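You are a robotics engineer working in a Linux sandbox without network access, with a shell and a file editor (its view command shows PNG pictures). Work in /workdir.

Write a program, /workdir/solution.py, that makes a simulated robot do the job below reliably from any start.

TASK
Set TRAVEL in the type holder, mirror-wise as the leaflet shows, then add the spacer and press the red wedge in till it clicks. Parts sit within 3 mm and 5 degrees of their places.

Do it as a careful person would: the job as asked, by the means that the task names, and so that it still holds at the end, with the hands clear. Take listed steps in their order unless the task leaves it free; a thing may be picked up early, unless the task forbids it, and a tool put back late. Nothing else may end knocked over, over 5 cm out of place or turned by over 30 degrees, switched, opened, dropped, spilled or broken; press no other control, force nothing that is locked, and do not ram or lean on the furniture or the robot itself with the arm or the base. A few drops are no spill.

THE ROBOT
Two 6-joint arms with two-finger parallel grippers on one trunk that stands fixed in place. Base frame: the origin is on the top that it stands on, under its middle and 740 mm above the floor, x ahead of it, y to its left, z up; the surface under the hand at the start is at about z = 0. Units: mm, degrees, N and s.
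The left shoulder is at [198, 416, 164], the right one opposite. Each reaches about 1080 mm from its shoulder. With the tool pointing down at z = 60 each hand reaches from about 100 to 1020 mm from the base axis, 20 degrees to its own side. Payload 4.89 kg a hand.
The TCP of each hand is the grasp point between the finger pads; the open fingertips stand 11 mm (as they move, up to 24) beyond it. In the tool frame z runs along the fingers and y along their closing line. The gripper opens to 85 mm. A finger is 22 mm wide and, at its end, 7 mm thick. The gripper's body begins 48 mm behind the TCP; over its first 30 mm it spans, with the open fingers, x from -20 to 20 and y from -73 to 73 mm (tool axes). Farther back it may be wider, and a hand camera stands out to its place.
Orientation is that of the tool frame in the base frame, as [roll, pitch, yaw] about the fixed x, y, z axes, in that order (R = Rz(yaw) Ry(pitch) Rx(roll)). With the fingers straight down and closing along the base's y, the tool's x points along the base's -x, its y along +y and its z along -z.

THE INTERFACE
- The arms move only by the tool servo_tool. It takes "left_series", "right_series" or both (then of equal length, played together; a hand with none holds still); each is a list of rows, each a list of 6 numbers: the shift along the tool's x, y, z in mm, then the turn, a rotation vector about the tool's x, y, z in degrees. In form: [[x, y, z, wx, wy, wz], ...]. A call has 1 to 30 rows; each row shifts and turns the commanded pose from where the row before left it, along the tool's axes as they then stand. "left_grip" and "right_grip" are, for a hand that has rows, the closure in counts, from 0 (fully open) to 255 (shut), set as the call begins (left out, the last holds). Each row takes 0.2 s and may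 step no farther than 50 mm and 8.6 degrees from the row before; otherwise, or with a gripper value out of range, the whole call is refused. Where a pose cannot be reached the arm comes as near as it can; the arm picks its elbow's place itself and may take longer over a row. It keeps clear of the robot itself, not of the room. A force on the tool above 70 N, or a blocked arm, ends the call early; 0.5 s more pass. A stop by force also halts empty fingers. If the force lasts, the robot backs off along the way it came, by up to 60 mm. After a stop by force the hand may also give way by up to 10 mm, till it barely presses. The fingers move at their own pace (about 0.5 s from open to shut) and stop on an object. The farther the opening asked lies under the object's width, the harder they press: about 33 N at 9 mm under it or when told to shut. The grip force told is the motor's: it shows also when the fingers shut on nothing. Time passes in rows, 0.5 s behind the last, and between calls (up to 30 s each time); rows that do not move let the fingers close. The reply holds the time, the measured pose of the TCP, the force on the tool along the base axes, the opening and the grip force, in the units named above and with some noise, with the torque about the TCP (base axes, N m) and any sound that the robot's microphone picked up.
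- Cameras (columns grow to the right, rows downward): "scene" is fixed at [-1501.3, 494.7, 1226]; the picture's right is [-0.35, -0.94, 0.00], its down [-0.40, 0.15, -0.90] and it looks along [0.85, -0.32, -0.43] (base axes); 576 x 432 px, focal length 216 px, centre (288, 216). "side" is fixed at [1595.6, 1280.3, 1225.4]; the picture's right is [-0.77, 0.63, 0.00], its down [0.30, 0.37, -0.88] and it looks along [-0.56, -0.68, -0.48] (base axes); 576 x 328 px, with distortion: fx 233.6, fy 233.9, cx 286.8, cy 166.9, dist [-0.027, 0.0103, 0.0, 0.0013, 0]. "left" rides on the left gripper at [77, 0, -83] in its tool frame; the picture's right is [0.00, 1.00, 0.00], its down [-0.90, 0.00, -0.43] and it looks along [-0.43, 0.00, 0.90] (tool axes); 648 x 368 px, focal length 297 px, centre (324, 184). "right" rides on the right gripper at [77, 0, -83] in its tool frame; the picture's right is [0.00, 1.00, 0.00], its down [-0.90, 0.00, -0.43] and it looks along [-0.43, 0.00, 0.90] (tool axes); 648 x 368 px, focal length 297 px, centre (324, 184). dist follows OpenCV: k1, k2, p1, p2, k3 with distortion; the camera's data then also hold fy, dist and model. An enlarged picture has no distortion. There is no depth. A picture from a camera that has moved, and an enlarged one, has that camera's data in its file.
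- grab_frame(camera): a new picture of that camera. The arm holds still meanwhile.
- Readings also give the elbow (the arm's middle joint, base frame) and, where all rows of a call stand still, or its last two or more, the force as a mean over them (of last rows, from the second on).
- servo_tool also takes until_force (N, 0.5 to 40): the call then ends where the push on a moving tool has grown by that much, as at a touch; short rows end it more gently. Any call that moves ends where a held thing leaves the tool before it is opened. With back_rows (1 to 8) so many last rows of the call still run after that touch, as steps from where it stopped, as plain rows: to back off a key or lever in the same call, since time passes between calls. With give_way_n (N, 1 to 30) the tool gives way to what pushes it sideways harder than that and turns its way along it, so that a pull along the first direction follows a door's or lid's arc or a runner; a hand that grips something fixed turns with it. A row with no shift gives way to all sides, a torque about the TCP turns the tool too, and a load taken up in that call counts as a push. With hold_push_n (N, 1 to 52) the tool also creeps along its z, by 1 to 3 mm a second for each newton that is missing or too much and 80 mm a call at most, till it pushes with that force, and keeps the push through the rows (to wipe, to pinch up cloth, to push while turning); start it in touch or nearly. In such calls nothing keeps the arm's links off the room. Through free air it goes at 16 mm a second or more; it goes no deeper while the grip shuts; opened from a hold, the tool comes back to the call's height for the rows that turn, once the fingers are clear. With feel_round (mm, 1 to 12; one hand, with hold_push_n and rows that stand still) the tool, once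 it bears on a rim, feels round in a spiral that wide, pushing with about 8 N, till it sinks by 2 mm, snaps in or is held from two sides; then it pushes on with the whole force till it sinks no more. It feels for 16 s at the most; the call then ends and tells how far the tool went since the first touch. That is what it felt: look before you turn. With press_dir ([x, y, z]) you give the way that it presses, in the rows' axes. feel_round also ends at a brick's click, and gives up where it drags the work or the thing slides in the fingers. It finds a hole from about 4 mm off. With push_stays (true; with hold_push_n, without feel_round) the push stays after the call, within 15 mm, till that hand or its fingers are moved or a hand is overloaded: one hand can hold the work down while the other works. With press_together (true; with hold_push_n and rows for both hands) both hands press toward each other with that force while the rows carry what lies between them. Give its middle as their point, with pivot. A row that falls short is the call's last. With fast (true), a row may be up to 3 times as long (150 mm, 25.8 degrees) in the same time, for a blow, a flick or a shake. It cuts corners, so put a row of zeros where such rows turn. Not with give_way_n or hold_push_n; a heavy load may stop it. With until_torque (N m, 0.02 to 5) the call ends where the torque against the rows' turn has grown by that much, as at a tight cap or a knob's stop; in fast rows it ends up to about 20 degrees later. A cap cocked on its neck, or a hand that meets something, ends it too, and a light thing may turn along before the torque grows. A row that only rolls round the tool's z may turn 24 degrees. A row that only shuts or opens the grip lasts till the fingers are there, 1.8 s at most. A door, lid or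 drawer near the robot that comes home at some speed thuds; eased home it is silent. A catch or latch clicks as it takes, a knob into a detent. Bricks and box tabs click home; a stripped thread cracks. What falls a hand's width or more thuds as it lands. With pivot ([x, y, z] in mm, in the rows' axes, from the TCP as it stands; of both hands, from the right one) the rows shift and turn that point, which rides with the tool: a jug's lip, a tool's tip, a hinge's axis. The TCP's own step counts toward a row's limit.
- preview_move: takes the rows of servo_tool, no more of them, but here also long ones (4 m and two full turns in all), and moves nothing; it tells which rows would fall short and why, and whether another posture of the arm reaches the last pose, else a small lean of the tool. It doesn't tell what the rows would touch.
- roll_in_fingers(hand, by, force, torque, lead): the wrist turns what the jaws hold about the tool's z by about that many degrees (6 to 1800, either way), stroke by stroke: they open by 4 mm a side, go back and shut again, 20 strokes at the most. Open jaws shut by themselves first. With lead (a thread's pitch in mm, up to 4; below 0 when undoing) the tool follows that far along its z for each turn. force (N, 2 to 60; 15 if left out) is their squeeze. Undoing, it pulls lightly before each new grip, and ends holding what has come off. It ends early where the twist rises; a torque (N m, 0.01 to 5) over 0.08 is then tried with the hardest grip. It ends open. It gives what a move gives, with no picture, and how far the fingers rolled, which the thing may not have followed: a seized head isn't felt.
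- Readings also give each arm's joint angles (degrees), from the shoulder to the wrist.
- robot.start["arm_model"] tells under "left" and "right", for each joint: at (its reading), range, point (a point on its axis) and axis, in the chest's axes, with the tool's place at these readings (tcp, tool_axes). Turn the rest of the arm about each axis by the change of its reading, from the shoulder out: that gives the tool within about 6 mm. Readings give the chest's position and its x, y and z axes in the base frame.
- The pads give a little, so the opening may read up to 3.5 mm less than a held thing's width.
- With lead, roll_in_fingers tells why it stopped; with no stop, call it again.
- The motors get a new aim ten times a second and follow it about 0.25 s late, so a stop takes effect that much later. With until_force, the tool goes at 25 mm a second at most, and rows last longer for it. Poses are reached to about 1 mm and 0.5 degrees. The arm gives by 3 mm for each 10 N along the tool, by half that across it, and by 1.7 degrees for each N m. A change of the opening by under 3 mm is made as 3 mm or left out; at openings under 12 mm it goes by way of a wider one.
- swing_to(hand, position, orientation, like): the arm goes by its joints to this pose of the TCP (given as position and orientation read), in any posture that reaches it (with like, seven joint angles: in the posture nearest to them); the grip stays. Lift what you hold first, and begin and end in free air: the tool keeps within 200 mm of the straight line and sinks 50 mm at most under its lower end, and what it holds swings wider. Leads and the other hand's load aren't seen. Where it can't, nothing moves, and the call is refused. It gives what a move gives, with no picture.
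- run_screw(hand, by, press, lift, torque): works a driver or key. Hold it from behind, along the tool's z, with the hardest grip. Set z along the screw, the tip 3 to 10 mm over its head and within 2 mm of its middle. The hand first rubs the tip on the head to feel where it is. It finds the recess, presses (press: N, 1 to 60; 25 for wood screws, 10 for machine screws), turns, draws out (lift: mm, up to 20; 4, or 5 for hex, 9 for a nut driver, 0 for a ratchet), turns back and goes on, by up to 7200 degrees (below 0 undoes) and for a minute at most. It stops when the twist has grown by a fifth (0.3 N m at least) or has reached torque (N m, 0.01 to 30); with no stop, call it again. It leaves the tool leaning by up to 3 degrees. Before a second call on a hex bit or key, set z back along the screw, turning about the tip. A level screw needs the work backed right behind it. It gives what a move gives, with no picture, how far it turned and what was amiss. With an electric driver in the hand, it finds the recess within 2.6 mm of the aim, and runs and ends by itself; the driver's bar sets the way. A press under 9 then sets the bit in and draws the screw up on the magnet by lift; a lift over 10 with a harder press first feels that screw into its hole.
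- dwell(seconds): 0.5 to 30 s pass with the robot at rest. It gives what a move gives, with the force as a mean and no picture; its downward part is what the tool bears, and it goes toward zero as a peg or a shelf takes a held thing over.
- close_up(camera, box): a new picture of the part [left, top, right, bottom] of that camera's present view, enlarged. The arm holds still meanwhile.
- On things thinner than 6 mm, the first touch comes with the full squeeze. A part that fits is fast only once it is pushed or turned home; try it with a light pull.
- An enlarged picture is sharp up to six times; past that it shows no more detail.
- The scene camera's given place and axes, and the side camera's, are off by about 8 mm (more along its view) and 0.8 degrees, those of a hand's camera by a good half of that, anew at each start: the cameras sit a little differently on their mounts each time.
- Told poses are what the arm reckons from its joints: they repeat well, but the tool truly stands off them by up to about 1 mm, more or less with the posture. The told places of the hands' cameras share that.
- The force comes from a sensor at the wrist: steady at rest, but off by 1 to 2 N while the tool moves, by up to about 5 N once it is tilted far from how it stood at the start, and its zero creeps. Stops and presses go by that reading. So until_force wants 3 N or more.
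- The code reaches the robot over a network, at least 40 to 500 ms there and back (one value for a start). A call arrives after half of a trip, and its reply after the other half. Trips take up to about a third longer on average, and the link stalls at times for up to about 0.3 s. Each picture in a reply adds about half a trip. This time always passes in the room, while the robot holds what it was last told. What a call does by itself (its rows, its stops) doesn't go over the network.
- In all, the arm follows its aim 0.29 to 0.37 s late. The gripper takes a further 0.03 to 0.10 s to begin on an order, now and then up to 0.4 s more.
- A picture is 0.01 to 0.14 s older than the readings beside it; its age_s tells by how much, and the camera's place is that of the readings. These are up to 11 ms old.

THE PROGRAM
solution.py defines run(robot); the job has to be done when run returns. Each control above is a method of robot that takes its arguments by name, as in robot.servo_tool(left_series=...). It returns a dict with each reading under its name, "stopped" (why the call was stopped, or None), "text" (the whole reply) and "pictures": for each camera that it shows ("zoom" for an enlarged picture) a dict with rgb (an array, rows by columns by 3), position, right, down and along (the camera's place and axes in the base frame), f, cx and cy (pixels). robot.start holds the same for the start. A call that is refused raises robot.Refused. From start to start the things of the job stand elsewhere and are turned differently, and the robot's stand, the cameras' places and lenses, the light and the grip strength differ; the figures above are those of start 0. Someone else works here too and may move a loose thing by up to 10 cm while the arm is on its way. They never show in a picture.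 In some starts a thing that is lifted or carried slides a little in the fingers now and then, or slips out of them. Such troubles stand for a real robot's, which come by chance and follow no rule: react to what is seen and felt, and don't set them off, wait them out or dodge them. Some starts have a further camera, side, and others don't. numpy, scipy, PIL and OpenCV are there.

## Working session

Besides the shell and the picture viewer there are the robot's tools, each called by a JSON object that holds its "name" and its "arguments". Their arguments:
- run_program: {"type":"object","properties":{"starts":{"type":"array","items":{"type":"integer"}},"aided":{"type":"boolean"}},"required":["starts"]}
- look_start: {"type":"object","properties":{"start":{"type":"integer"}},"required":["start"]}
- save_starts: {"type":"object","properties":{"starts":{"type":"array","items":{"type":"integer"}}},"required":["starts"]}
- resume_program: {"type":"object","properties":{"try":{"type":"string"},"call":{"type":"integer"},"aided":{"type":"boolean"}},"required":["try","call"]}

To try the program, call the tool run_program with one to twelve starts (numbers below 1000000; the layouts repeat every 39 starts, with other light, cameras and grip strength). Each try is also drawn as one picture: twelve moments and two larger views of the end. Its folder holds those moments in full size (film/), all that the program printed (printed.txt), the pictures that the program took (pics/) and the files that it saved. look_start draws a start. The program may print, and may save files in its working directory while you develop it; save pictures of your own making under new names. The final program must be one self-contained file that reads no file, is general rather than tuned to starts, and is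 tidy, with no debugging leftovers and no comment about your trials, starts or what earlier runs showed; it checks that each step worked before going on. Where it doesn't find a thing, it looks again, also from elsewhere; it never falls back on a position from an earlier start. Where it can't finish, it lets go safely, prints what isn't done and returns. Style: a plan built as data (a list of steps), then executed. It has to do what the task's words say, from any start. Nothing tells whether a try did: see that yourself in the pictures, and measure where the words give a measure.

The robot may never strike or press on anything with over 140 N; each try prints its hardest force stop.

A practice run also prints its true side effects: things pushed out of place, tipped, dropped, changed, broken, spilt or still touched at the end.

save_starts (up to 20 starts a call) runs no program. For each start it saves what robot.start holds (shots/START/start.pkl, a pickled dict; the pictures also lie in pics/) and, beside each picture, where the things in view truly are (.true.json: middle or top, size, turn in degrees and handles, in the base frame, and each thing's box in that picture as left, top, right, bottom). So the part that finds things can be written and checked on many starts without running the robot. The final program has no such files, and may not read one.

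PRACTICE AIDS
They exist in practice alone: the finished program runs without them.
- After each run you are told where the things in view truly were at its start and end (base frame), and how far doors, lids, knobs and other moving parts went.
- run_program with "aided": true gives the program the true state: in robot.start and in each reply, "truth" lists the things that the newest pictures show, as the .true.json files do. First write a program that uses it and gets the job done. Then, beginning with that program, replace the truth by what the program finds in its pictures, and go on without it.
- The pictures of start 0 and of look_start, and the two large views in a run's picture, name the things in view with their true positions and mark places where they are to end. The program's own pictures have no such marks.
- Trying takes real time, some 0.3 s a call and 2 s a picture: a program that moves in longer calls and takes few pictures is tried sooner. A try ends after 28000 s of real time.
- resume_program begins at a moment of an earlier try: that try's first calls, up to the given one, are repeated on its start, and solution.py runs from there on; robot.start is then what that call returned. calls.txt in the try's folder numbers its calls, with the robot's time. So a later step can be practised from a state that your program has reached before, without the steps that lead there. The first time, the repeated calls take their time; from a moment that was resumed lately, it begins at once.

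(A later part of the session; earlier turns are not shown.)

```bash
cd /workdir; cat src/a_geom.py src/b_kin.py src/e_arm.py
```

```text
"""Set TRAVEL mirror-wise in the type holder, add the spacer and press the wedge home.

Units are mm, degrees and N.  A pose is a 4 x 4 matrix in the base frame.  The holder's
frame lies in the middle of its rim, x toward the handle, z up.  A part's frame lies in the
middle of its foot and has the holder's axes once the part is set.
"""
import contextlib
import functools
import itertools
from collections import Counter, namedtuple

import cv2
import numpy as np
from scipy import ndimage
from scipy.optimize import least_squares
from scipy.spatial import ConvexHull
from scipy.spatial.distance import cdist
from scipy.spatial.transform import Rotation

WORD = 'TRAVEL'
UP = np.array([0.0, 0.0, 1.0])


class Trouble(Exception):
    """A step did not work out."""


class Hindered(Trouble):
    """Something kept the arm from its aim, and would do so again."""


class OutOfReach(Hindered):
    """The arm fell short of its aim."""


class Impasse(Trouble):
    """A search all over the table, or through all grips, came to nothing."""


# ---------------------------------------------------------------- poses

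def pose(rotation=np.eye(3), position=(0, 0, 0)):
    result = np.eye(4)
    result[:3, :3], result[:3, 3] = rotation, position
    return result


def turn(axis, degrees):
    """The pose that turns about x, y or z."""
    c, s = np.cos(np.radians(degrees)), np.sin(np.radians(degrees))
    i, j = {'x': (1, 2), 'y': (2, 0), 'z': (0, 1)}[axis]
    result = np.eye(4)
    result[i, i], result[i, j], result[j, i], result[j, j] = c, -s, s, c
    return result


def shift(x, y, z):
    return pose(position=(x, y, z))


def twist(six):
    """The pose for a shift and a rotation vector."""
    return pose(Rotation.from_rotvec(six[3:6], degrees=True).as_matrix(), six[:3])


def difference(a, b):
    """Shift and rotation vector from pose a to pose b, in a's axes."""
    step = np.linalg.inv(a) @ b
    return np.r_[step[:3, 3], Rotation.from_matrix(step[:3, :3]).as_rotvec(degrees=True)]


def is_near(a, b, distance, angle):
    six = difference(a, b)
    return np.linalg.norm(six[:3]) < distance and np.linalg.norm(six[3:]) < angle


def nudged(start, six):
    """The pose shifted, and turned about its own origin, in base axes."""
    return pose(twist(six)[:3, :3] @ start[:3, :3], start[:3, 3] + six[:3])


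def apply(frame, points):
    return np.asarray(points, float) @ frame[:3, :3].T + frame[:3, 3]


def raised(start, height):
    return shift(0, 0, height) @ start


def unit(vector):
    return vector / np.linalg.norm(vector)


def angle_between(a, b):
    return np.degrees(np.arccos(np.clip(np.dot(a, b), -1, 1)))


def tool_pose(position, heading, pitch=0.0):
    """Fingers down, the camera toward the heading, the fingertips swung its way by pitch."""
    return shift(*position) @ turn('z', heading) @ turn('x', 180) @ turn('y', pitch)


def box_corners(low, high):
    return np.array(list(itertools.product(*zip(low, high))), float)


# ---------------------------------------------------------------- the things of the job

RIM_HEIGHT = 37.0
CHANNEL_DEPTH = 11.0
CHANNEL_HEAD = 57.9
CASE_FLOOR = 5.0
BODY_DEPTH = 17.0
BODY_HEIGHT = 22.0
RELIEF = 2.0
HOLDER_BOXES = (
    ((-69.9, -16.1, -17), (69.9, 16.1, 0)),
    ((-63, -26, -37), (63, 26, -8)),
    ((-12, -48, -37), (12, 48, -29)),
    ((69, -4, -13), (84, 4, -4)),
    ((82, -11, -20), (152, 11, 2)),
)

# Body width and the outline of the raised letter seen from above, in tenths of a mm.
GLYPHS = {
    'T': (15.3, [[-67, 67, -67, 30, -58, 30, -53, 56, -16, 56, -16, -56, -38, -60, -38, -67,
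                 38, -67, 38, -60, 16, -56, 16, 56, 53, 56, 58, 30, 67, 30, 67, 67]]),
    'R': (16.35, [[72, 67, -12, 67, -25, 63, -41, 54, -49, 36, -48, 16, -37, 0, -23, -8, -59, -57,
                   -72, -60, -72, -67, -28, -67, 7, -11, 24, -11, 24, -56, 8, -60, 8, -67, 72, -67,
                   72, -60, 56, -56, 56, 56, 72, 60],
                  [-10, 52, 4, 56, 24, 56, 24, 1, -2, 2, -14, 10, -18, 20, -18, 39]]),
    'A': (16.9, [[-15, 67, -65, -57, -75, -60, -75, -67, -13, -67, -13, -60, -28, -56, -15, -23,
                  37, -23, 50, -56, 33, -60, 33, -67, 75, -67, 75, -60, 65, -57, 16, 67],
                 [11, 46, 32, -11, -11, -11]]),
    'V': (15.85, [[-70, 67, -70, 60, -58, 57, -7, -67, 7, -67, 60, 57, 70, 60, 70, 67, 13, 67,
                   13, 60, 26, 56, -10, -27, -44, 57, -32, 60, -32, 67]]),
    'E': (14.85, [[-56, 67, -56, 33, -46, 33, -42, 56, 13, 56, 13, 7, -23, 7, -27, 21, -37, 21,
                   -37, -19, -27, -19, -23, -5, 13, -5, 13, -56, -47, -55, -55, -29, -65, -29,
                   -63, -67, 65, -67, 65, -60, 48, -56, 48, 56, 65, 60, 65, 67]]),
    'L': (14.35, [[-7, 67, -7, 60, 13, 56, 13, -56, -44, -56, -53, -27, -62, -27, -59, -67,
                   62, -67, 62, -60, 45, -56, 45, 56, 62, 60, 62, 67]]),
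}


class Edges:
    """Points along a thing's edges, with their directions and the two faces that meet there."""

    def __init__(self, lines, spacing, fewest=0):
        rows = []
        for a, b, face_1, face_2, bright_left in lines:
            a, b = np.array(a, float), np.array(b, float)
            length = np.linalg.norm(b - a)
            count = max(int(length / spacing), fewest)
            rows += [np.r_[a + (b - a) * (k + 0.5) / count, (b - a) / length, face_1, face_2, bright_left]
                     for k in range(count)]
        rows = np.array(rows)
        self.points, self.directions, self.faces_1, self.faces_2 = np.split(rows[:, :12], 4, axis=1)
        self.bright_left = rows[:, 12]


def ring(points):
    return zip(points, np.roll(points, -1, axis=0))


def outline_lines(outline, height, hole=False):
    """The edges of a level face that is brighter than what lies round it."""
    if (cv2.contourArea(np.float32(outline), oriented=True) < 0) != hole:
        outline = outline[::-1]
    return [((*a, height), (*b, height), UP, UP, 1) for a, b in ring(outline)]


def hull_lines(corners):
    """The edges of the convex body with these corners."""
    hull = ConvexHull(corners)
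    normals = hull.equations[:, :3]
    return [(*hull.points[np.intersect1d(*hull.simplices[[k, j]])], normals[k], normals[j], 0)
            for k, others in enumerate(hull.neighbors) for j in others if j > k and normals[k] @ normals[j] < 0.9999]


def prism(profile):
    """The corners of an (x, z) profile drawn out over the channel's width."""
    return np.array([(x, side * BODY_DEPTH / 2, z) for x, z in profile for side in (-1, 1)])


class Part:
    """A letter, the spacer or the wedge: its shape and its place in the holder."""

    def __init__(self, name, profile, head, outlines=(), alike=(np.eye(4),), chamfered=None):
        self.name, self.outlines, self.alike = name, outlines, alike
        self.profile = np.array(profile, float)
        self.width, self.body_height = np.ptp(self.profile, axis=0)
        self.height = self.body_height + (RELIEF if outlines else 0)
        self.middle = np.array([0, 0, self.body_height / 2])
        self.place = shift(head - self.width / 2, 0, -CHANNEL_DEPTH)
        self.corners = prism([(x, z and self.height) for x, z in profile])
        self.faces = [unit(np.array([b[1] - a[1], 0, a[0] - b[0]])) for a, b in ring(self.profile)]
        self.faces += [np.array([0.0, side, 0.0]) for side in (-1, 1)]
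        self.closings = [face for face in self.faces if not (outlines and face[2])
                         and any(face @ other < -0.999 for other in self.faces)]
        lattice = itertools.product(*[np.arange(low + 0.5, high, 1.5) for low, high
                                      in zip(self.corners.min(0), self.corners.max(0))])
        self.inner = np.array([(x, y, z) for x, y, z in lattice
                               if cv2.pointPolygonTest(np.float32(self.profile), (x, z), False) > 0])
        lines = hull_lines(prism(chamfered or profile))
        self.body_edges, self.plain = Edges(lines, 2.0), self.plain_faces()
        for k, outline in enumerate(outlines):
            lines += outline_lines(outline, self.height, hole=k > 0)
        self.edges = Edges(lines, 1.5)

    def plain_faces(self):
        """Each face that bears no letter, with points over its middle."""
        faces = np.array(self.faces)
        depth, plain = (prism(self.profile) @ faces.T).max(0) - self.inner @ faces.T, []
        for k, face in enumerate(faces):
            if not (self.outlines and face[2] > 0):
                under = (depth[:, k] < 1.6) & (np.delete(depth, k, axis=1).min(1) > 1.9)
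                plain.append((face, self.inner[under] + np.outer(depth[under, k], face)))
        return plain

    def resting(self, face, x, y, yaw, support):
        """The pose with that face down on a level support, the middle over (x, y)."""
        axis = np.cross(face, -UP)
        size = np.linalg.norm(axis)
        axis = axis / size if size > 1e-6 else np.array([0.0, 1.0, 0.0])
        lying = turn('z', yaw) @ twist(np.r_[0, 0, 0, axis * angle_between(face, -UP)])
        middle = apply(lying, self.middle)
        return shift(x - middle[0], y - middle[1], support - self.lowest(lying)) @ lying

    def swivelled(self, at, yaw):
        """The pose turned about the upright through the part's middle."""
        return nudged(at @ shift(*self.middle), (0, 0, 0, 0, 0, yaw)) @ shift(*-self.middle)

    def lowest(self, at):
        return apply(at, self.corners)[:, 2].min()

    def face_down(self, at):
        return int(np.argmin(np.array(self.faces) @ at[2, :3]))

    def relief(self, step):
        """Level points over the letter's face and how much of each the letter covers."""
        fine = 0.05
        size = np.round(np.array([self.width - 0.6, BODY_DEPTH - 0.6]) / step).astype(int)
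        canvas = np.zeros(np.round(size[::-1] * step / fine).astype(int), np.float32)
        centre = np.array(canvas.shape[::-1]) / 2 - 0.5
        cv2.fillPoly(canvas, [np.round(o / fine + centre).astype(np.int32) for o in self.outlines], 1.0)
        x, y = np.meshgrid(*[(np.arange(n) - (n - 1) / 2) * step for n in size])
        cover = cv2.resize(canvas, tuple(size), interpolation=cv2.INTER_AREA)
        return np.dstack([x, y, np.full_like(x, self.height)]), cover


def make_parts():
    """The parts in the order of the leaflet, from the handle's end on."""
    def block(width, height):
        return [(-width / 2, 0), (width / 2, 0), (width / 2, height), (-width / 2, height)]

    parts, head = [], CHANNEL_HEAD
    for letter in WORD:
        width, outlines = GLYPHS[letter]
        outlines = [np.reshape(o, (-1, 2)) / 10 for o in outlines]
        parts.append(Part(letter, block(width, BODY_HEIGHT), head, outlines))
        head -= width
    parts.append(Part('spacer', block(12, 20), head, alike=(np.eye(4), turn('z', 180))))
    wedge = [(-1.7, 0), (6.75, 0), (6.75, 22), (-6.75, 22)]
    parts.append(Part('wedge', wedge, head - 12, chamfered=[wedge[0], (5.25, 0), (6.75, 1.5), *wedge[2:]]))
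    return parts


SPACER_OVER = shift(0, 0, 20) @ turn('y', 180)
SPACER_BEVELS = Edges(hull_lines([(x * (6 - inset), y * (8.5 - inset), z) for x in (-1, 1) for y in (-1, 1)
                                  for inset, z in ((0.6, -0.25), (0, 0.35), (0, 19.95), (0.3, 20.25))]), 1.0, fewest=6)
RIM_CORNERS = np.array([(-1, -1, 0), (1, -1, 0), (1, 1, 0), (-1, 1, 0)]) * (69.85, 16.05, 0)
RIM_EDGES = Edges(outline_lines(RIM_CORNERS[:, :2], 0), 3.0, fewest=30)


# ---------------------------------------------------------------- the robot's build

ARM_FOOT = np.array([60.0, -420.0, 164.0])
SIDE_OFFSET, UPPER_ARM, FOREARM, WRIST, HAND = 134.0, 425.0, 392.0, 100.0, 242.0
JOINT_RANGE = np.array([(-170, 170), (-50, 100), (12, 162), (-60, 265), (10, 170), (-168, 168)])
MIRROR = {'right': np.eye(4), 'left': np.diag([1.0, -1.0, 1.0, 1.0])}
CAMERA = np.array([77.0, 0.0, -83.0])
CAMERA_PITCH = 25.6
CAMERA_POSE = shift(*CAMERA) @ turn('y', -CAMERA_PITCH) @ turn('z', 90)
FOCAL, PICTURE_SIZE = 297.0, np.array([648.0, 368.0])
PAD_WIDTH, PAD_THICKNESS, PAD_ROUNDING = 22.0, 7.0, 4.5
FULL_OPENING = 85.0
PARKED = {'left': tool_pose((-335, 650, 380), 338), 'right': tool_pose((400, -300, 400), 180)}

# Each link as a row of balls: its frame, its two ends, the number of balls and their radius.
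LINKS = (
    (0, (0, 0, -100), (0, 0, 0), 4, 80),
    (0, (0, 50, 0), (0, 155, 0), 3, 78),
    (1, (0, 137, -370), (0, 137, -60), 7, 63),
    (1, (0, 0, 0), (0, 150, 0), 4, 42),
    (2, (0, 7, -330), (0, 7, -60), 6, 50),
    (2, (0, 0, 0), (0, 134, 0), 3, 71),
    (3, (0, 0, -280), (0, 0, -100), 5, 62),
    (3, (80, 0, -100), (80, 0, -100), 1, 22),
    (3, (0, -30, -58), (0, 30, -58), 2, 42),
    (3, (0, 0, -50), (0, 0, 0), 2, 38),
)
BALL_FRAMES = np.concatenate([[frame] * count for frame, _, _, count, _ in LINKS])
BALL_PLACES = np.concatenate([np.linspace((*a, 1), (*b, 1), count) for _, a, b, count, _ in LINKS])
BALL_RADII = np.concatenate([[radius] * count for _, _, _, count, radius in LINKS])
TRUNK_BALLS, FOREARM_BALLS, HAND_BALLS, LIMB_BALLS = slice(0, 14), slice(18, 27), slice(24, None), slice(0, 27)
UNDERSIDE = np.array([apply(turn('z', heading) @ turn('y', slope), (0.85, 0, 0))
                      for heading in range(0, 360, 45) for slope in (0, 40, 75)])


def tip_reach(opening):
    """How far the fingertips stand beyond the TCP."""
    return np.interp(opening, (0, 18, 25, 31, 45, 65, 85), (23.9, 24.2, 23.8, 23.3, 21.4, 17.4, 10.8))


def finger_hulls(opening):
    """Corner sets, in the tool frame, of the pads, their backs and their links."""
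    gap, tip, hulls = opening / 2, tip_reach(opening), []
    for side in (-1, 1):
        pad = box_corners((-11, gap, tip - 38), (11, gap + PAD_THICKNESS, tip))
        back = box_corners((-7.5, gap + 6, tip - 38), (7.5, gap + 13.5, tip - 6))
        link = np.r_[box_corners((-14, gap, tip - 45), (14, gap + 24, tip - 36)),
                     box_corners((-20, 5, -78), (20, 73, -60))]
        hulls += [corners * (1, side, 1) for corners in (pad, back, link)]
    return hulls


def pad_points(opening, spacing):
    """Points over a pad's face with its rounded corners, as (x, 0, z) in the tool frame."""
    half = PAD_WIDTH / 2
    x, back = np.meshgrid(np.linspace(-half, half, int(PAD_WIDTH / spacing) + 1), np.arange(0, 30, spacing))
    outward = np.maximum(np.abs(x) - half + PAD_ROUNDING, 0)
    back = back + PAD_ROUNDING - np.sqrt(PAD_ROUNDING ** 2 - outward ** 2)
    return np.column_stack([x.ravel(), 0 * x.ravel(), tip_reach(opening) - back.ravel()])


@functools.lru_cache(None)
def hand_points(opening):
    """Points over the outside of the whole hand, in the tool frame."""
    def shell(low, high, spacing=11):
        points = np.array(list(itertools.product(*[np.linspace(a, b, int((b - a) / spacing) + 2)
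                                                   for a, b in zip(low, high)])))
        return points[(np.isclose(points, low) | np.isclose(points, high)).any(1)]

    gap, tip = opening / 2, tip_reach(opening)
    finger = np.vstack([pad_points(opening, 4.4) + (0, gap + y, 0) for y in (0, PAD_THICKNESS)]
                       + [shell((-7.5, gap + 13, tip - 30), (7.5, gap + 13.5, tip - 6), 7),
                          shell((-14, gap, tip - 45), (14, gap + 24, tip - 36))])
    body = [(44 * np.cos(a), 44 * np.sin(a), z) for a in np.radians(range(0, 360, 18)) for z in range(-80, -300, -20)]
    links = shell((-20, -73, -78), (20, 73, -48))
    links[:, 1] *= 1 - (1 - opening / FULL_OPENING) * np.interp(links[:, 2], (-78, -48), (0.15, 0.45))
    camera, plug = shell((59, -28, -126), (103, 28, -72)), shell((-57, -20, -122), (-35, 20, -80))
    return np.vstack([finger, finger * (1, -1, 1), body, links, camera, plug])


def looking_at(point, distance, heading, pitch):
    """The tool's pose that puts the point in the middle of its camera's picture."""
    tool = tool_pose((0, 0, 0), heading, pitch)
    return shift(*(point - apply(tool @ CAMERA_POSE, (0, 0, distance)))) @ tool


def arm_frames(joints):
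    """Shoulder, elbow, wrist and the tool's pose of an arm built like the right one."""
    j1, j2, j3, j4, j5, j6 = joints
    shoulder = shift(*ARM_FOOT) @ turn('z', j1)
    elbow = shoulder @ turn('y', j2) @ shift(0, 0, UPPER_ARM)
    wrist = elbow @ turn('y', j3) @ shift(0, 0, FOREARM)
    tool = (wrist @ turn('y', -j4) @ shift(WRIST, SIDE_OFFSET, 0) @ turn('x', 90 - j5)
            @ turn('y', 180) @ turn('z', j6) @ shift(0, 0, HAND))
    return shoulder, elbow, wrist, tool


def tool_at(side, joints):
    return MIRROR[side] @ arm_frames(joints)[3] @ MIRROR[side]


def joints_for(side, tool):
    """The joint angles for a tool pose, elbow up and wrist outward; out of their range if it is beyond reach."""
    tool = MIRROR[side] @ tool @ MIRROR[side]
    tool_x, tool_z = tool[:3, 0], tool[:3, 2]
    centre = tool[:3, 3] - HAND * tool_z - ARM_FOOT
    j1 = np.arctan2(centre[1], centre[0]) - np.arcsin(min(SIDE_OFFSET / np.hypot(*centre[:2]), 1))
    j1 = (j1 + np.pi) % (2 * np.pi) - np.pi
    out, across = np.array([np.cos(j1), np.sin(j1), 0]), np.array([-np.sin(j1), np.cos(j1), 0])
    lean = np.arctan2(-tool_z @ out, -tool_z[2])
    link = np.cos(lean) * out - np.sin(lean) * UP
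    wrist = centre - WRIST * link
    ahead, above = wrist @ out, wrist[2]
    bend = np.clip((ahead ** 2 + above ** 2 - UPPER_ARM ** 2 - FOREARM ** 2) / (2 * UPPER_ARM * FOREARM), -1, 1)
    j3 = np.arccos(bend)
    j2 = np.arctan2(ahead, above) - np.arctan2(FOREARM * np.sin(j3), UPPER_ARM + FOREARM * bend)
    j5 = np.pi / 2 - np.arcsin(np.clip(tool_z @ across, -1, 1))
    j6 = np.arctan2(-link @ -tool[:3, 1], -link @ tool_x)
    return np.degrees([j1, j2, j3, j2 + j3 - lean, j5, j6])


def arm_balls(side, joints):
    frames = MIRROR[side] @ np.array(arm_frames(joints))
    return np.einsum('nij,nj->ni', frames[BALL_FRAMES], BALL_PLACES)[:, :3]


OTHER_ARM = {'left': arm_balls('right', joints_for('right', PARKED['right'])),
             'right': arm_balls('left', joints_for('left', PARKED['left']))}


def from_uprights(points):
    """Each point's distance from the head's leaning mast and from the arms' feet."""
    x, y, z = points.T
    mast = np.hypot(x - np.interp(z, (70, 700), (6, -142)), y) - np.interp(z, (55, 100), (49, 14))
    foot = np.hypot(x - ARM_FOOT[0], np.abs(y) + ARM_FOOT[1]) - np.interp(z, (15, 30, 60), (76, 92, 98))
    return np.minimum(mast, np.maximum(foot, z - 120))


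def self_margin(side, balls, hand):
    """How far an arm, given by its balls and its hand's points, keeps from the robot itself, the other arm parked."""
    radii = BALL_RADII
    own = cdist(balls[HAND_BALLS], balls[TRUNK_BALLS]) - radii[HAND_BALLS, None] - radii[TRUNK_BALLS]
    other = cdist(balls, OTHER_ARM[side]) - radii[:, None] - radii
    hand_to_trunks = [cdist(hand, arm[TRUNK_BALLS]) - (radii[TRUNK_BALLS] - 6) for arm in (balls, OTHER_ARM[side])]
    forearm = from_uprights(balls[FOREARM_BALLS]) - radii[FOREARM_BALLS]
    return min(margins.min() for margins in (own, other, *hand_to_trunks, forearm, from_uprights(hand)))


# ---------------------------------------------------------------- moving

ROW_STEP, ROW_TURN, MOST_ROWS = 36.0, 7.5, 30
TRAVEL_LEVELS = (0, 110, 150, 220, 300, 400)


def in_rows(poses, step=ROW_STEP):
    """The poses after the first, with others put between them so that each is one row from the last."""
    result = []
    for a, b in zip(poses, poses[1:]):
        six = difference(a, b)
        count = int(max(np.linalg.norm(six[:3]) / step, np.linalg.norm(six[3:]) / ROW_TURN)) + 1
        result += [a @ twist(six * k / count) for k in range(1, count + 1)]
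    return result


def way_between(side, start, goal, level):
    """Up to the level, over by the joints, and down."""
    ends = [raised(end, max(level - end[2, 3], 0)) for end in (start, goal)]
    joints = [joints_for(side, end) for end in ends]
    count = int(np.abs(joints[1] - joints[0]).max() / 6) + 2
    over = [tool_at(side, angles) for angles in np.linspace(*joints, count)]
    for tool, height in zip(over, np.linspace(ends[0][2, 3], ends[1][2, 3], count)):
        tool[2, 3] = height
    return in_rows([start] + over + [goal])


def detours(side, start, goal):
    """Ways that lead by a point aside."""
    chance, joints = np.random.default_rng(0), [joints_for(side, end) for end in (start, goal)]
    for _ in range(200):
        aside = tool_at(side, joints[0] + chance.uniform(0.1, 0.9) * (joints[1] - joints[0]))
        aside = shift(*chance.normal(0, 130, 2), chance.uniform(110, 400) - aside[2, 3]) @ aside
        first, second = chance.uniform(0, aside[2, 3], 2)
        yield way_between(side, start, aside, first) + way_between(side, aside, goal, second)


def safest_way(side, start, goal, danger, climbing):
    """The way with the least danger, and of those the lowest; a detour only where no direct way is safe."""
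    direct = [way_between(side, start, goal, level) for level in TRAVEL_LEVELS]
    unavoidable, best, least = 20 + min(3 * (danger(start) + danger(goal)), 300), None, np.inf
    for number, way in enumerate(itertools.chain(direct, detours(side, start, goal))):
        effort = climbing * sum(tool[2, 3] for tool in way)
        costs = itertools.takewhile(lambda cost: cost < least, itertools.accumulate(map(danger, way), initial=effort))
        if len(costs := list(costs)) > len(way):
            best, least, safe = way, costs[-1], costs[-1] - effort < unavoidable
        if safe and number >= len(direct) - 1:
            break
    return best


class Arm:
    """One arm with its gripper and camera.  aim is the pose that it has been told to hold."""

    def __init__(self, robot, side):
        self.robot, self.side = robot, side
        self.correction, self.calibrated, self.sounds = np.zeros(6), False, set()
        self.read(robot.start)
        self.aim = self.tool

    def read(self, reply):
        rotation = Rotation.from_euler('xyz', reply[self.side + '_orientation'], degrees=True)
        self.tool = pose(rotation.as_matrix(), reply[self.side + '_position'])
        self.force = np.array(reply[self.side + '_wrist_force'])
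        self.opening = reply[self.side + '_gripper_width']
        self.sounds.add(str(reply.get('heard')))

    def send(self, poses, opening=None, **options):
        """One call of the servo; gives why it was stopped, if it was."""
        options[self.side + '_series'] = [difference(a, b).tolist() for a, b in zip([self.aim] + poses, poses)]
        if opening is not None:
            options[self.side + '_grip'] = int(np.clip(round(3 * (FULL_OPENING - opening)), 0, 255))
        try:
            reply = self.robot.servo_tool(**options)
        except self.robot.Refused as refusal:
            raise Trouble(f'a move was refused: {refusal}')
        self.read(reply)
        self.aim = self.tool if reply['stopped'] else poses[-1]
        return reply['stopped']

    def follow(self, poses, opening=None, touch=None):
        """Run through the poses; with touch (N), end at a touch and tell whether there was one."""
        for first in range(0, len(poses), MOST_ROWS):
            stopped = self.send(poses[first:first + MOST_ROWS], opening, **({'until_force': touch} if touch else {}))
            if stopped and touch and 'force on the tool' in stopped:
                return True
            if stopped or not is_near(self.aim, self.tool, 10 if touch else 6, 2.5):
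                self.aim = self.tool
                if not stopped:
                    raise OutOfReach('the arm fell short of its aim')
                raise Trouble(stopped) if 'held thing' in stopped else Hindered(stopped)
            self.aim = self.aim @ twist(0.4 * difference(self.aim, self.tool))
        return False

    def line(self, goal, step=ROW_STEP, **options):
        return self.follow(in_rows([self.aim, goal], step), **options)

    def rise(self, height):
        """Go up to that height; where the robot's own body is in the way, back along the fingers first."""
        for _ in range(3):
            with contextlib.suppress(OutOfReach):
                return self.line(raised(self.aim, max(height - self.aim[2, 3], 0)), step=15)
            self.line(self.aim @ shift(0, 0, -20), step=15)

    def grip(self, opening):
        self.follow([self.aim], opening)

    def travel(self, goal, room, opening=None, load=np.empty((0, 3))):
        """Go to the goal by a way that keeps clear; load is what it holds, in the tool frame.

        Where the way has to lead through room that was not seen to be empty, the arm feels its way.
        """
        outline, snags = np.vstack([hand_points(round(self.opening)), load]), []
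        widens = opening is not None and opening > self.opening + 2

        def danger(tool):
            reach, gap, intrusion = room.margins(self.side, tool, outline)
            return (10 * np.clip(6 + 6 * len(snags) - reach, 0, 100) + 20 * max(8 - gap, 0)
                    + 3 * max(intrusion + 10, 0) + 300 * sum(is_near(tool, snag, 25, 25) for snag in snags))

        def is_unseen(tool):
            return room.margins(self.side, tool, outline).intrusion > 0

        while len(snags) < 4:
            way = safest_way(self.side, self.aim, goal, danger, 0.02 if len(load) else 0.0001)
            with contextlib.suppress(OutOfReach):
                for unseen, stretch in itertools.groupby(way, is_unseen):
                    if self.follow(list(stretch), None if widens else opening, touch=10 if unseen else None):
                        raise Hindered('the hand met something on its way')
                return self.grip(opening) if widens else None
            reached = np.argmin([np.linalg.norm(difference(self.tool, tool)) for tool in way])
            if reached >= len(way) - 2:
                break
            snags.append(way[reached + 1])
            with contextlib.suppress(OutOfReach):
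                self.line(way[max(reached - 1, 0)])
        raise OutOfReach('the arm cannot get there')

    def visit(self, view, room):
        """Go as near to that view as the arm can."""
        with contextlib.suppress(OutOfReach):
            self.travel(view, room, FULL_OPENING)

    def look(self):
        data = self.robot.grab_frame(camera=self.side)['pictures'][self.side]
        return Picture(data, self.side, self.correction, self.tool, self.opening)

    def close_up(self, points, margin):
        """An enlarged picture of these points and a margin (mm) round them."""
        eye = self.tool @ CAMERA_POSE @ twist(self.correction)
        local = apply(np.linalg.inv(eye), points)
        depth = np.maximum(local[:, 2:], 20)
        low = (PICTURE_SIZE / 2 + FOCAL * (local[:, :2] - margin) / depth).min(0)
        high = (PICTURE_SIZE / 2 + FOCAL * (local[:, :2] + margin) / depth).max(0)
        half = PICTURE_SIZE / 2 * np.clip(((high - low) / PICTURE_SIZE).max(), 1 / 6, 1)
        middle = np.clip((low + high) / 2, half, PICTURE_SIZE - half)
        reply = self.robot.close_up(camera=self.side, box=np.r_[middle - half, middle + half].tolist())
        return Picture(reply['pictures']['zoom'], self.side, self.correction, self.tool, self.opening)

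    def views_of(self, point, room, count, distances=(200, 300)):
        """Poses from which to see the point, as unlike each other as can be, in the order of the wrist's roll."""
        views = [looking_at(point, distance, heading, pitch) for distance in distances
                 for pitch in (0, -16, CAMERA_PITCH) for heading in range(0, 360, 30)]
        for care in CARES:
            poses = [tool for tool in views if room.allows(self.side, tool, FULL_OPENING, Care(care.reach, 15, 0))]
            if len(poses) >= count:
                break
        traits = np.array([np.r_[(point - apply(tool, CAMERA)) / 150, tool[:3, 1] / 2] for tool in poses])
        chosen = [0] if poses else []
        while len(chosen) < min(count, len(poses)):
            chosen.append(cdist(traits, traits[chosen]).min(1).argmax())
        return sorted((poses[k] for k in chosen), key=lambda tool: joints_for(self.side, tool)[5])
```

```bash
cd /workdir; cat src/f_plan.py
```

```text
# ---------------------------------------------------------------- choosing grips

HOVER = 50.0
FINGER_ROOM = 8.0
STEEPEST_GRIP = 62.0
PRESS_DEPTH = 20.0
DRAG_LENGTH = 35.0
Grasp = namedtuple('Grasp', 'tool width narrowest cost')
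Move = namedtuple('Move', 'side start grasp goal entry', defaults=[np.eye(4)])
Drag = namedtuple('Drag', 'side tool way')


def grasp_within(part, approach, closing, limits, asides, cost):
    """The grip from that way whose pads cover most of the part and keep within the (normal, least) limits."""
    axes = np.column_stack([np.cross(closing, approach), closing, approach])
    width = np.ptp(part.corners @ closing)
    depths = np.arange(-10, 3.1, 0.25)
    aside, depth = (grid.ravel() for grid in np.meshgrid(asides, depths))
    tcp = part.middle + np.outer(aside, axes[:, 0]) + np.outer(depth - tip_reach(width), approach)
    pad, inner = pad_points(width, 1.0) @ axes.T, (part.inner - part.middle) @ axes
    beside_pad = np.abs(np.subtract.outer(inner[:, 0], asides)) < PAD_WIDTH / 2
    cover = (np.float32(inner[:, 2] < depths[:, None]) @ beside_pad).ravel() / len(inner)
    for normal, least in limits:
        cover[tcp @ normal + (pad @ normal).min() < least] = 0
    best = np.argmax(cover + 0.001 * (depth - np.abs(aside)))
    if cover[best] < 0.12:
        return None
    square = any(closing @ face > 0.999 for face in part.closings)
    narrowest = width if square else min(part.width, BODY_DEPTH)
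    return Grasp(pose(axes, tcp[best]), width, narrowest, cost + 100 * max(0.3 - cover[best], 0))


@functools.lru_cache(None)
def setting_grasps(part):
    """Grips that leave the pads clear of the rim and of the part before, upright or leaning along the channel."""
    grasps = []
    for lean, side in itertools.product(range(-40, 41, 10), (1, -1)):
        clear = apply(turn('y', max(lean, 0)), (-1, 0, 0))
        limits = [(UP, CHANNEL_DEPTH + 2), (clear, clear @ (part.width / 2, 0, BODY_HEIGHT + RELIEF) + 0.5)]
        grasps.append(grasp_within(part, apply(turn('y', lean), -UP), np.array([0, side, 0]), limits,
                                   np.arange(-15, 15.1, 0.25), abs(lean)))
    return [grasp for grasp in grasps if grasp]


@functools.lru_cache(None)
def turning_grasps(part, face, onto):
    """Grips that take the part off one face and put it down on the same or a neighbouring one."""
    downs, grasps = np.array([part.faces[face], part.faces[onto]]), []
    limits = [(-down, 2.5 - (part.corners @ down).max()) for down in downs]
    swing = angle_between(*downs) / 2
    for closing in part.closings:
        if swing > 55 or np.abs(downs @ closing).max() > 0.01:
            continue
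        for tilt, aside in itertools.product(range(-45, 46, 15), (0, 5, -5, 9, -9)):
            if swing + abs(tilt) < STEEPEST_GRIP:
                approach = apply(twist(np.r_[0, 0, 0, closing * tilt]), downs.sum(0) / np.linalg.norm(downs.sum(0)))
                grasps.append(grasp_within(part, approach, closing, limits, [aside], swing + abs(tilt) + abs(aside)))
    return [grasp for grasp in grasps if grasp]


def pinches(part, at, floors):
    """Grips from any side, square with the part or not, whose pads stay above one of those heights."""
    headings = [np.degrees(np.arctan2(*(at[:2, :3] @ closing)[::-1])) + 90 for closing in part.closings]
    pitches = (0, 25, -25, 35, 45, -45, 55)
    for heading, pitch, floor in itertools.product(headings + list(range(0, 360, 15)), pitches, floors):
        _, closing, approach = tool_pose((0, 0, 0), heading, pitch)[:3, :3].T @ at[:3, :3]
        if np.ptp(part.corners @ closing) < 30:
            for aside in (0, 7, -7):
                skew = min(angle_between(closing, face) for face in part.closings)
                if grasp := grasp_within(part, approach, closing, [(at[2, :3], floor - at[2, 3])], [aside],
                                         2 * skew + abs(pitch) / 2 + abs(aside)):
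                    yield grasp


def entries(tool):
    """Level shifts to where the hand may come down before it moves in: none, or some way back under its lean."""
    back = -tool[:3, 2] * (1, 1, 0)
    return [np.eye(4)] + [shift(*length * unit(back)) for length in (12, 24) if np.linalg.norm(back) > 0.1]


def dragging_poses(part, at):
    """Upright poses that put the shut fingertips on some of the part's top, the nearest to its middle first."""
    points, poses = apply(at, part.inner), []
    top = points[points[:, 2] > points[:, 2].max() - 1]
    centre = np.r_[top.mean(0)[:2], apply(at, part.corners)[:, 2].max() + tip_reach(0)]
    for x, y, heading in itertools.product(range(-18, 19, 2), range(-18, 19, 2), range(0, 360, 15)):
        tool = tool_pose(centre + (x, y, 0), heading)
        under = np.abs((top - tool[:3, 3]) @ tool[:3, :2]) < (PAD_WIDTH / 2 - PAD_ROUNDING, PAD_THICKNESS)
        if (covered := under.all(1).sum()) >= 6:
            poses.append((covered, tool))
    return [tool for _, tool in sorted(poses, key=lambda entry: -entry[0])]


def pressing_poses(point):
    """Poses that put the lowest part of the shut fingertips on the point, with their lean."""
    for lean, heading in itertools.product((0, 15, -15, 30, -30, 45, -45), range(0, 360, 30)):
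        tool = tool_pose((0, 0, 0), heading, lean)
        tips = apply(tool, pad_points(0, 1.0))
        yield shift(*(point - tips[tips[:, 2] < tips[:, 2].min() + 0.1].mean(0))) @ tool, abs(lean)


class Planner:
    """Chooses the next move of one part: straight to its place, or first to a free spot for a new grip."""

    def __init__(self, scene, part, side, failures):
        self.scene, self.part, self.failures = scene, part, failures
        self.room, self.spots = scene.room(part), scene.free_spots(part)
        self.sides = {name: 0 if name == side else 14 for name in MIRROR}
        self.care, self.settings, self.stages = CARES[0], [], {}

    def can_reach(self, side, tool, opening):
        """Whether the hand can come down to that pose, and has not failed there twice."""
        if -tool[2, 2] < np.cos(np.radians(STEEPEST_GRIP)) or abs(tool[2, 1]) > 0.15:
            return False
        misses = [difference(tool, failed) for name, failed in self.failures if name == side]
        return (sum(np.linalg.norm(miss) < 8 for miss in misses) < 2
                and all(self.room.allows(side, raised(tool, height), opening, self.care) for height in (0, HOVER)))

    def can_grip(self, side, at, grasp):
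        return self.can_reach(side, at @ grasp.tool, grasp.width + FINGER_ROOM)

    def shuts_freely(self, at, grasp):
        """Whether the shutting fingers catch nothing but the part."""
        return self.room.gap(apply(at @ grasp.tool, hand_points(round(grasp.width - 3)))) > -0.5

    def can_take(self, side, at, grasp):
        return self.shuts_freely(at, grasp) and self.can_grip(side, at, grasp)

    def by_cost(self, grasps):
        return sorted(((grasp.cost + extra, side, grasp) for grasp in grasps for side, extra in self.sides.items()),
                      key=lambda option: option[0])

    def rests(self, face):
        """Poses on the free spots with that face down."""
        return [self.part.resting(self.part.faces[face], *spot, yaw, self.scene.table)
                for spot in self.spots for yaw in range(0, 360, 30)]

    def good_rests(self, face, stops):
        """Those rests from which the part gets to its place with that many more stops."""
        if (face, stops) not in self.stages:
            self.stages[face, stops] = [at for at in self.rests(face) if self.move_from(at, stops)]
        return self.stages[face, stops]

    def move_from(self, at, stops):
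        """The first move of a way to the part's place with that many stops, or None."""
        part = self.part
        if stops == 0:
            return next((Move(side, at @ alike, grasp, None) for _, side, grasp in self.settings
                         for alike in part.alike if self.can_take(side, at @ alike, grasp)), None)
        face = part.face_down(at)
        for onto in range(len(part.faces)):
            grasps = turning_grasps(part, face, onto)
            if grasps and (goals := self.good_rests(onto, stops - 1)):
                for _, side, grasp in self.by_cost(grasps):
                    if self.can_take(side, at, grasp):
                        for goal in goals:
                            if self.can_grip(side, goal, grasp):
                                return Move(side, at, grasp, goal)
        return None

    def move_clear(self, at):
        """A move that takes the part, just as it lies, out of a tight place to a free spot, or None."""
        part, table = self.part, self.scene.table
        heights = {part.lowest(at), table + 8, table + RIM_HEIGHT, *(bump[:, 2].max() for bump in self.scene.bumps)}
        floors = [height + self.care.gap + 0.3 for height in sorted(heights) if height > part.lowest(at) - 0.1]
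        for _, side, grasp in self.by_cost(pinches(part, at, floors)):
            tool = at @ grasp.tool
            if self.shuts_freely(at, grasp) and self.room.allows(side, tool, grasp.width + FINGER_ROOM, self.care):
                entry = next((entry for entry in entries(tool) if self.can_grip(side, entry @ at, grasp)), None)
                if entry is not None and (goal := self.spot_for(side, grasp, at)) is not None:
                    return Move(side, at, grasp, goal, entry)
        return None

    def drag_clear(self, at):
        """A stroke with the fingertips on its top that draws the part out from under something, or None."""
        body = apply(at, self.part.inner)
        if self.part.lowest(at) > self.scene.table + 2 or self.room.apart(body).min() > 2:
            return None
        way = max(grown(np.zeros((1, 3)), DRAG_LENGTH), key=lambda way: sum(
            np.sort(self.room.elbow_room(body + way * share))[:len(body) // 4].mean() for share in (0.3, 0.6, 1)))
        return next((Drag(side, tool, way) for tool in dragging_poses(self.part, at) for side in self.sides
                     if all(self.can_reach(side, shift(*way * share) @ tool, 0) for share in (0, 0.5, 1))), None)

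    def spot_for(self, side, grasp, at):
        """A pose on a free spot, leaning as this one does, where the part can be left with that grip; or None."""
        level = raised(at, self.scene.table - self.part.lowest(at))
        goals = (shift(*(spot - at[:2, 3]), 0) @ self.part.swivelled(level, yaw)
                 for spot in self.spots for yaw in range(0, 360, 30))
        return next((goal for goal in goals if self.can_grip(side, goal, grasp)), None)

    def next_move(self):
        at, place = self.scene.places[self.part], self.scene.holder @ self.part.place
        for self.care in CARES:
            options = [option for option in self.by_cost(setting_grasps(self.part))
                       if self.can_grip(option[1], place, option[2])]
            if options:
                self.settings = [option for option in options if option[0] < options[0][0] + 16]
                break
        for self.care in CARES:
            self.stages = {}
            for stops in range(4):
                if move := self.move_from(at, stops):
                    return move
            if self.care is not CARES[0] and self.room.elbow_room(apply(at, self.part.corners)).min() < 25:
                if move := self.move_clear(at) or self.drag_clear(at):
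                    return move
        return None

    def way_down(self, side, grasp, at):
        """A free spot where the part that was taken at that pose can be left again."""
        for self.care in CARES:
            if (goal := self.spot_for(side, grasp, at)) is not None:
                return goal
        raise Trouble('there is no room to put it down')

    def press(self, point):
        """The hand and the pose with which to press on the point.  The arm gives, so its aim has to go deeper."""
        options = [(lean + extra, side, tool) for tool, lean in pressing_poses(point)
                   for side, extra in self.sides.items()]
        for self.care in CARES:
            for _, side, tool in sorted(options, key=lambda option: option[0]):
                deepest = self.room.margins(side, raised(tool, -PRESS_DEPTH), hand_points(0))
                if deepest.reach >= self.care.reach and self.can_reach(side, tool, 0):
                    return side, tool
        raise Trouble('neither hand can get at it')
```

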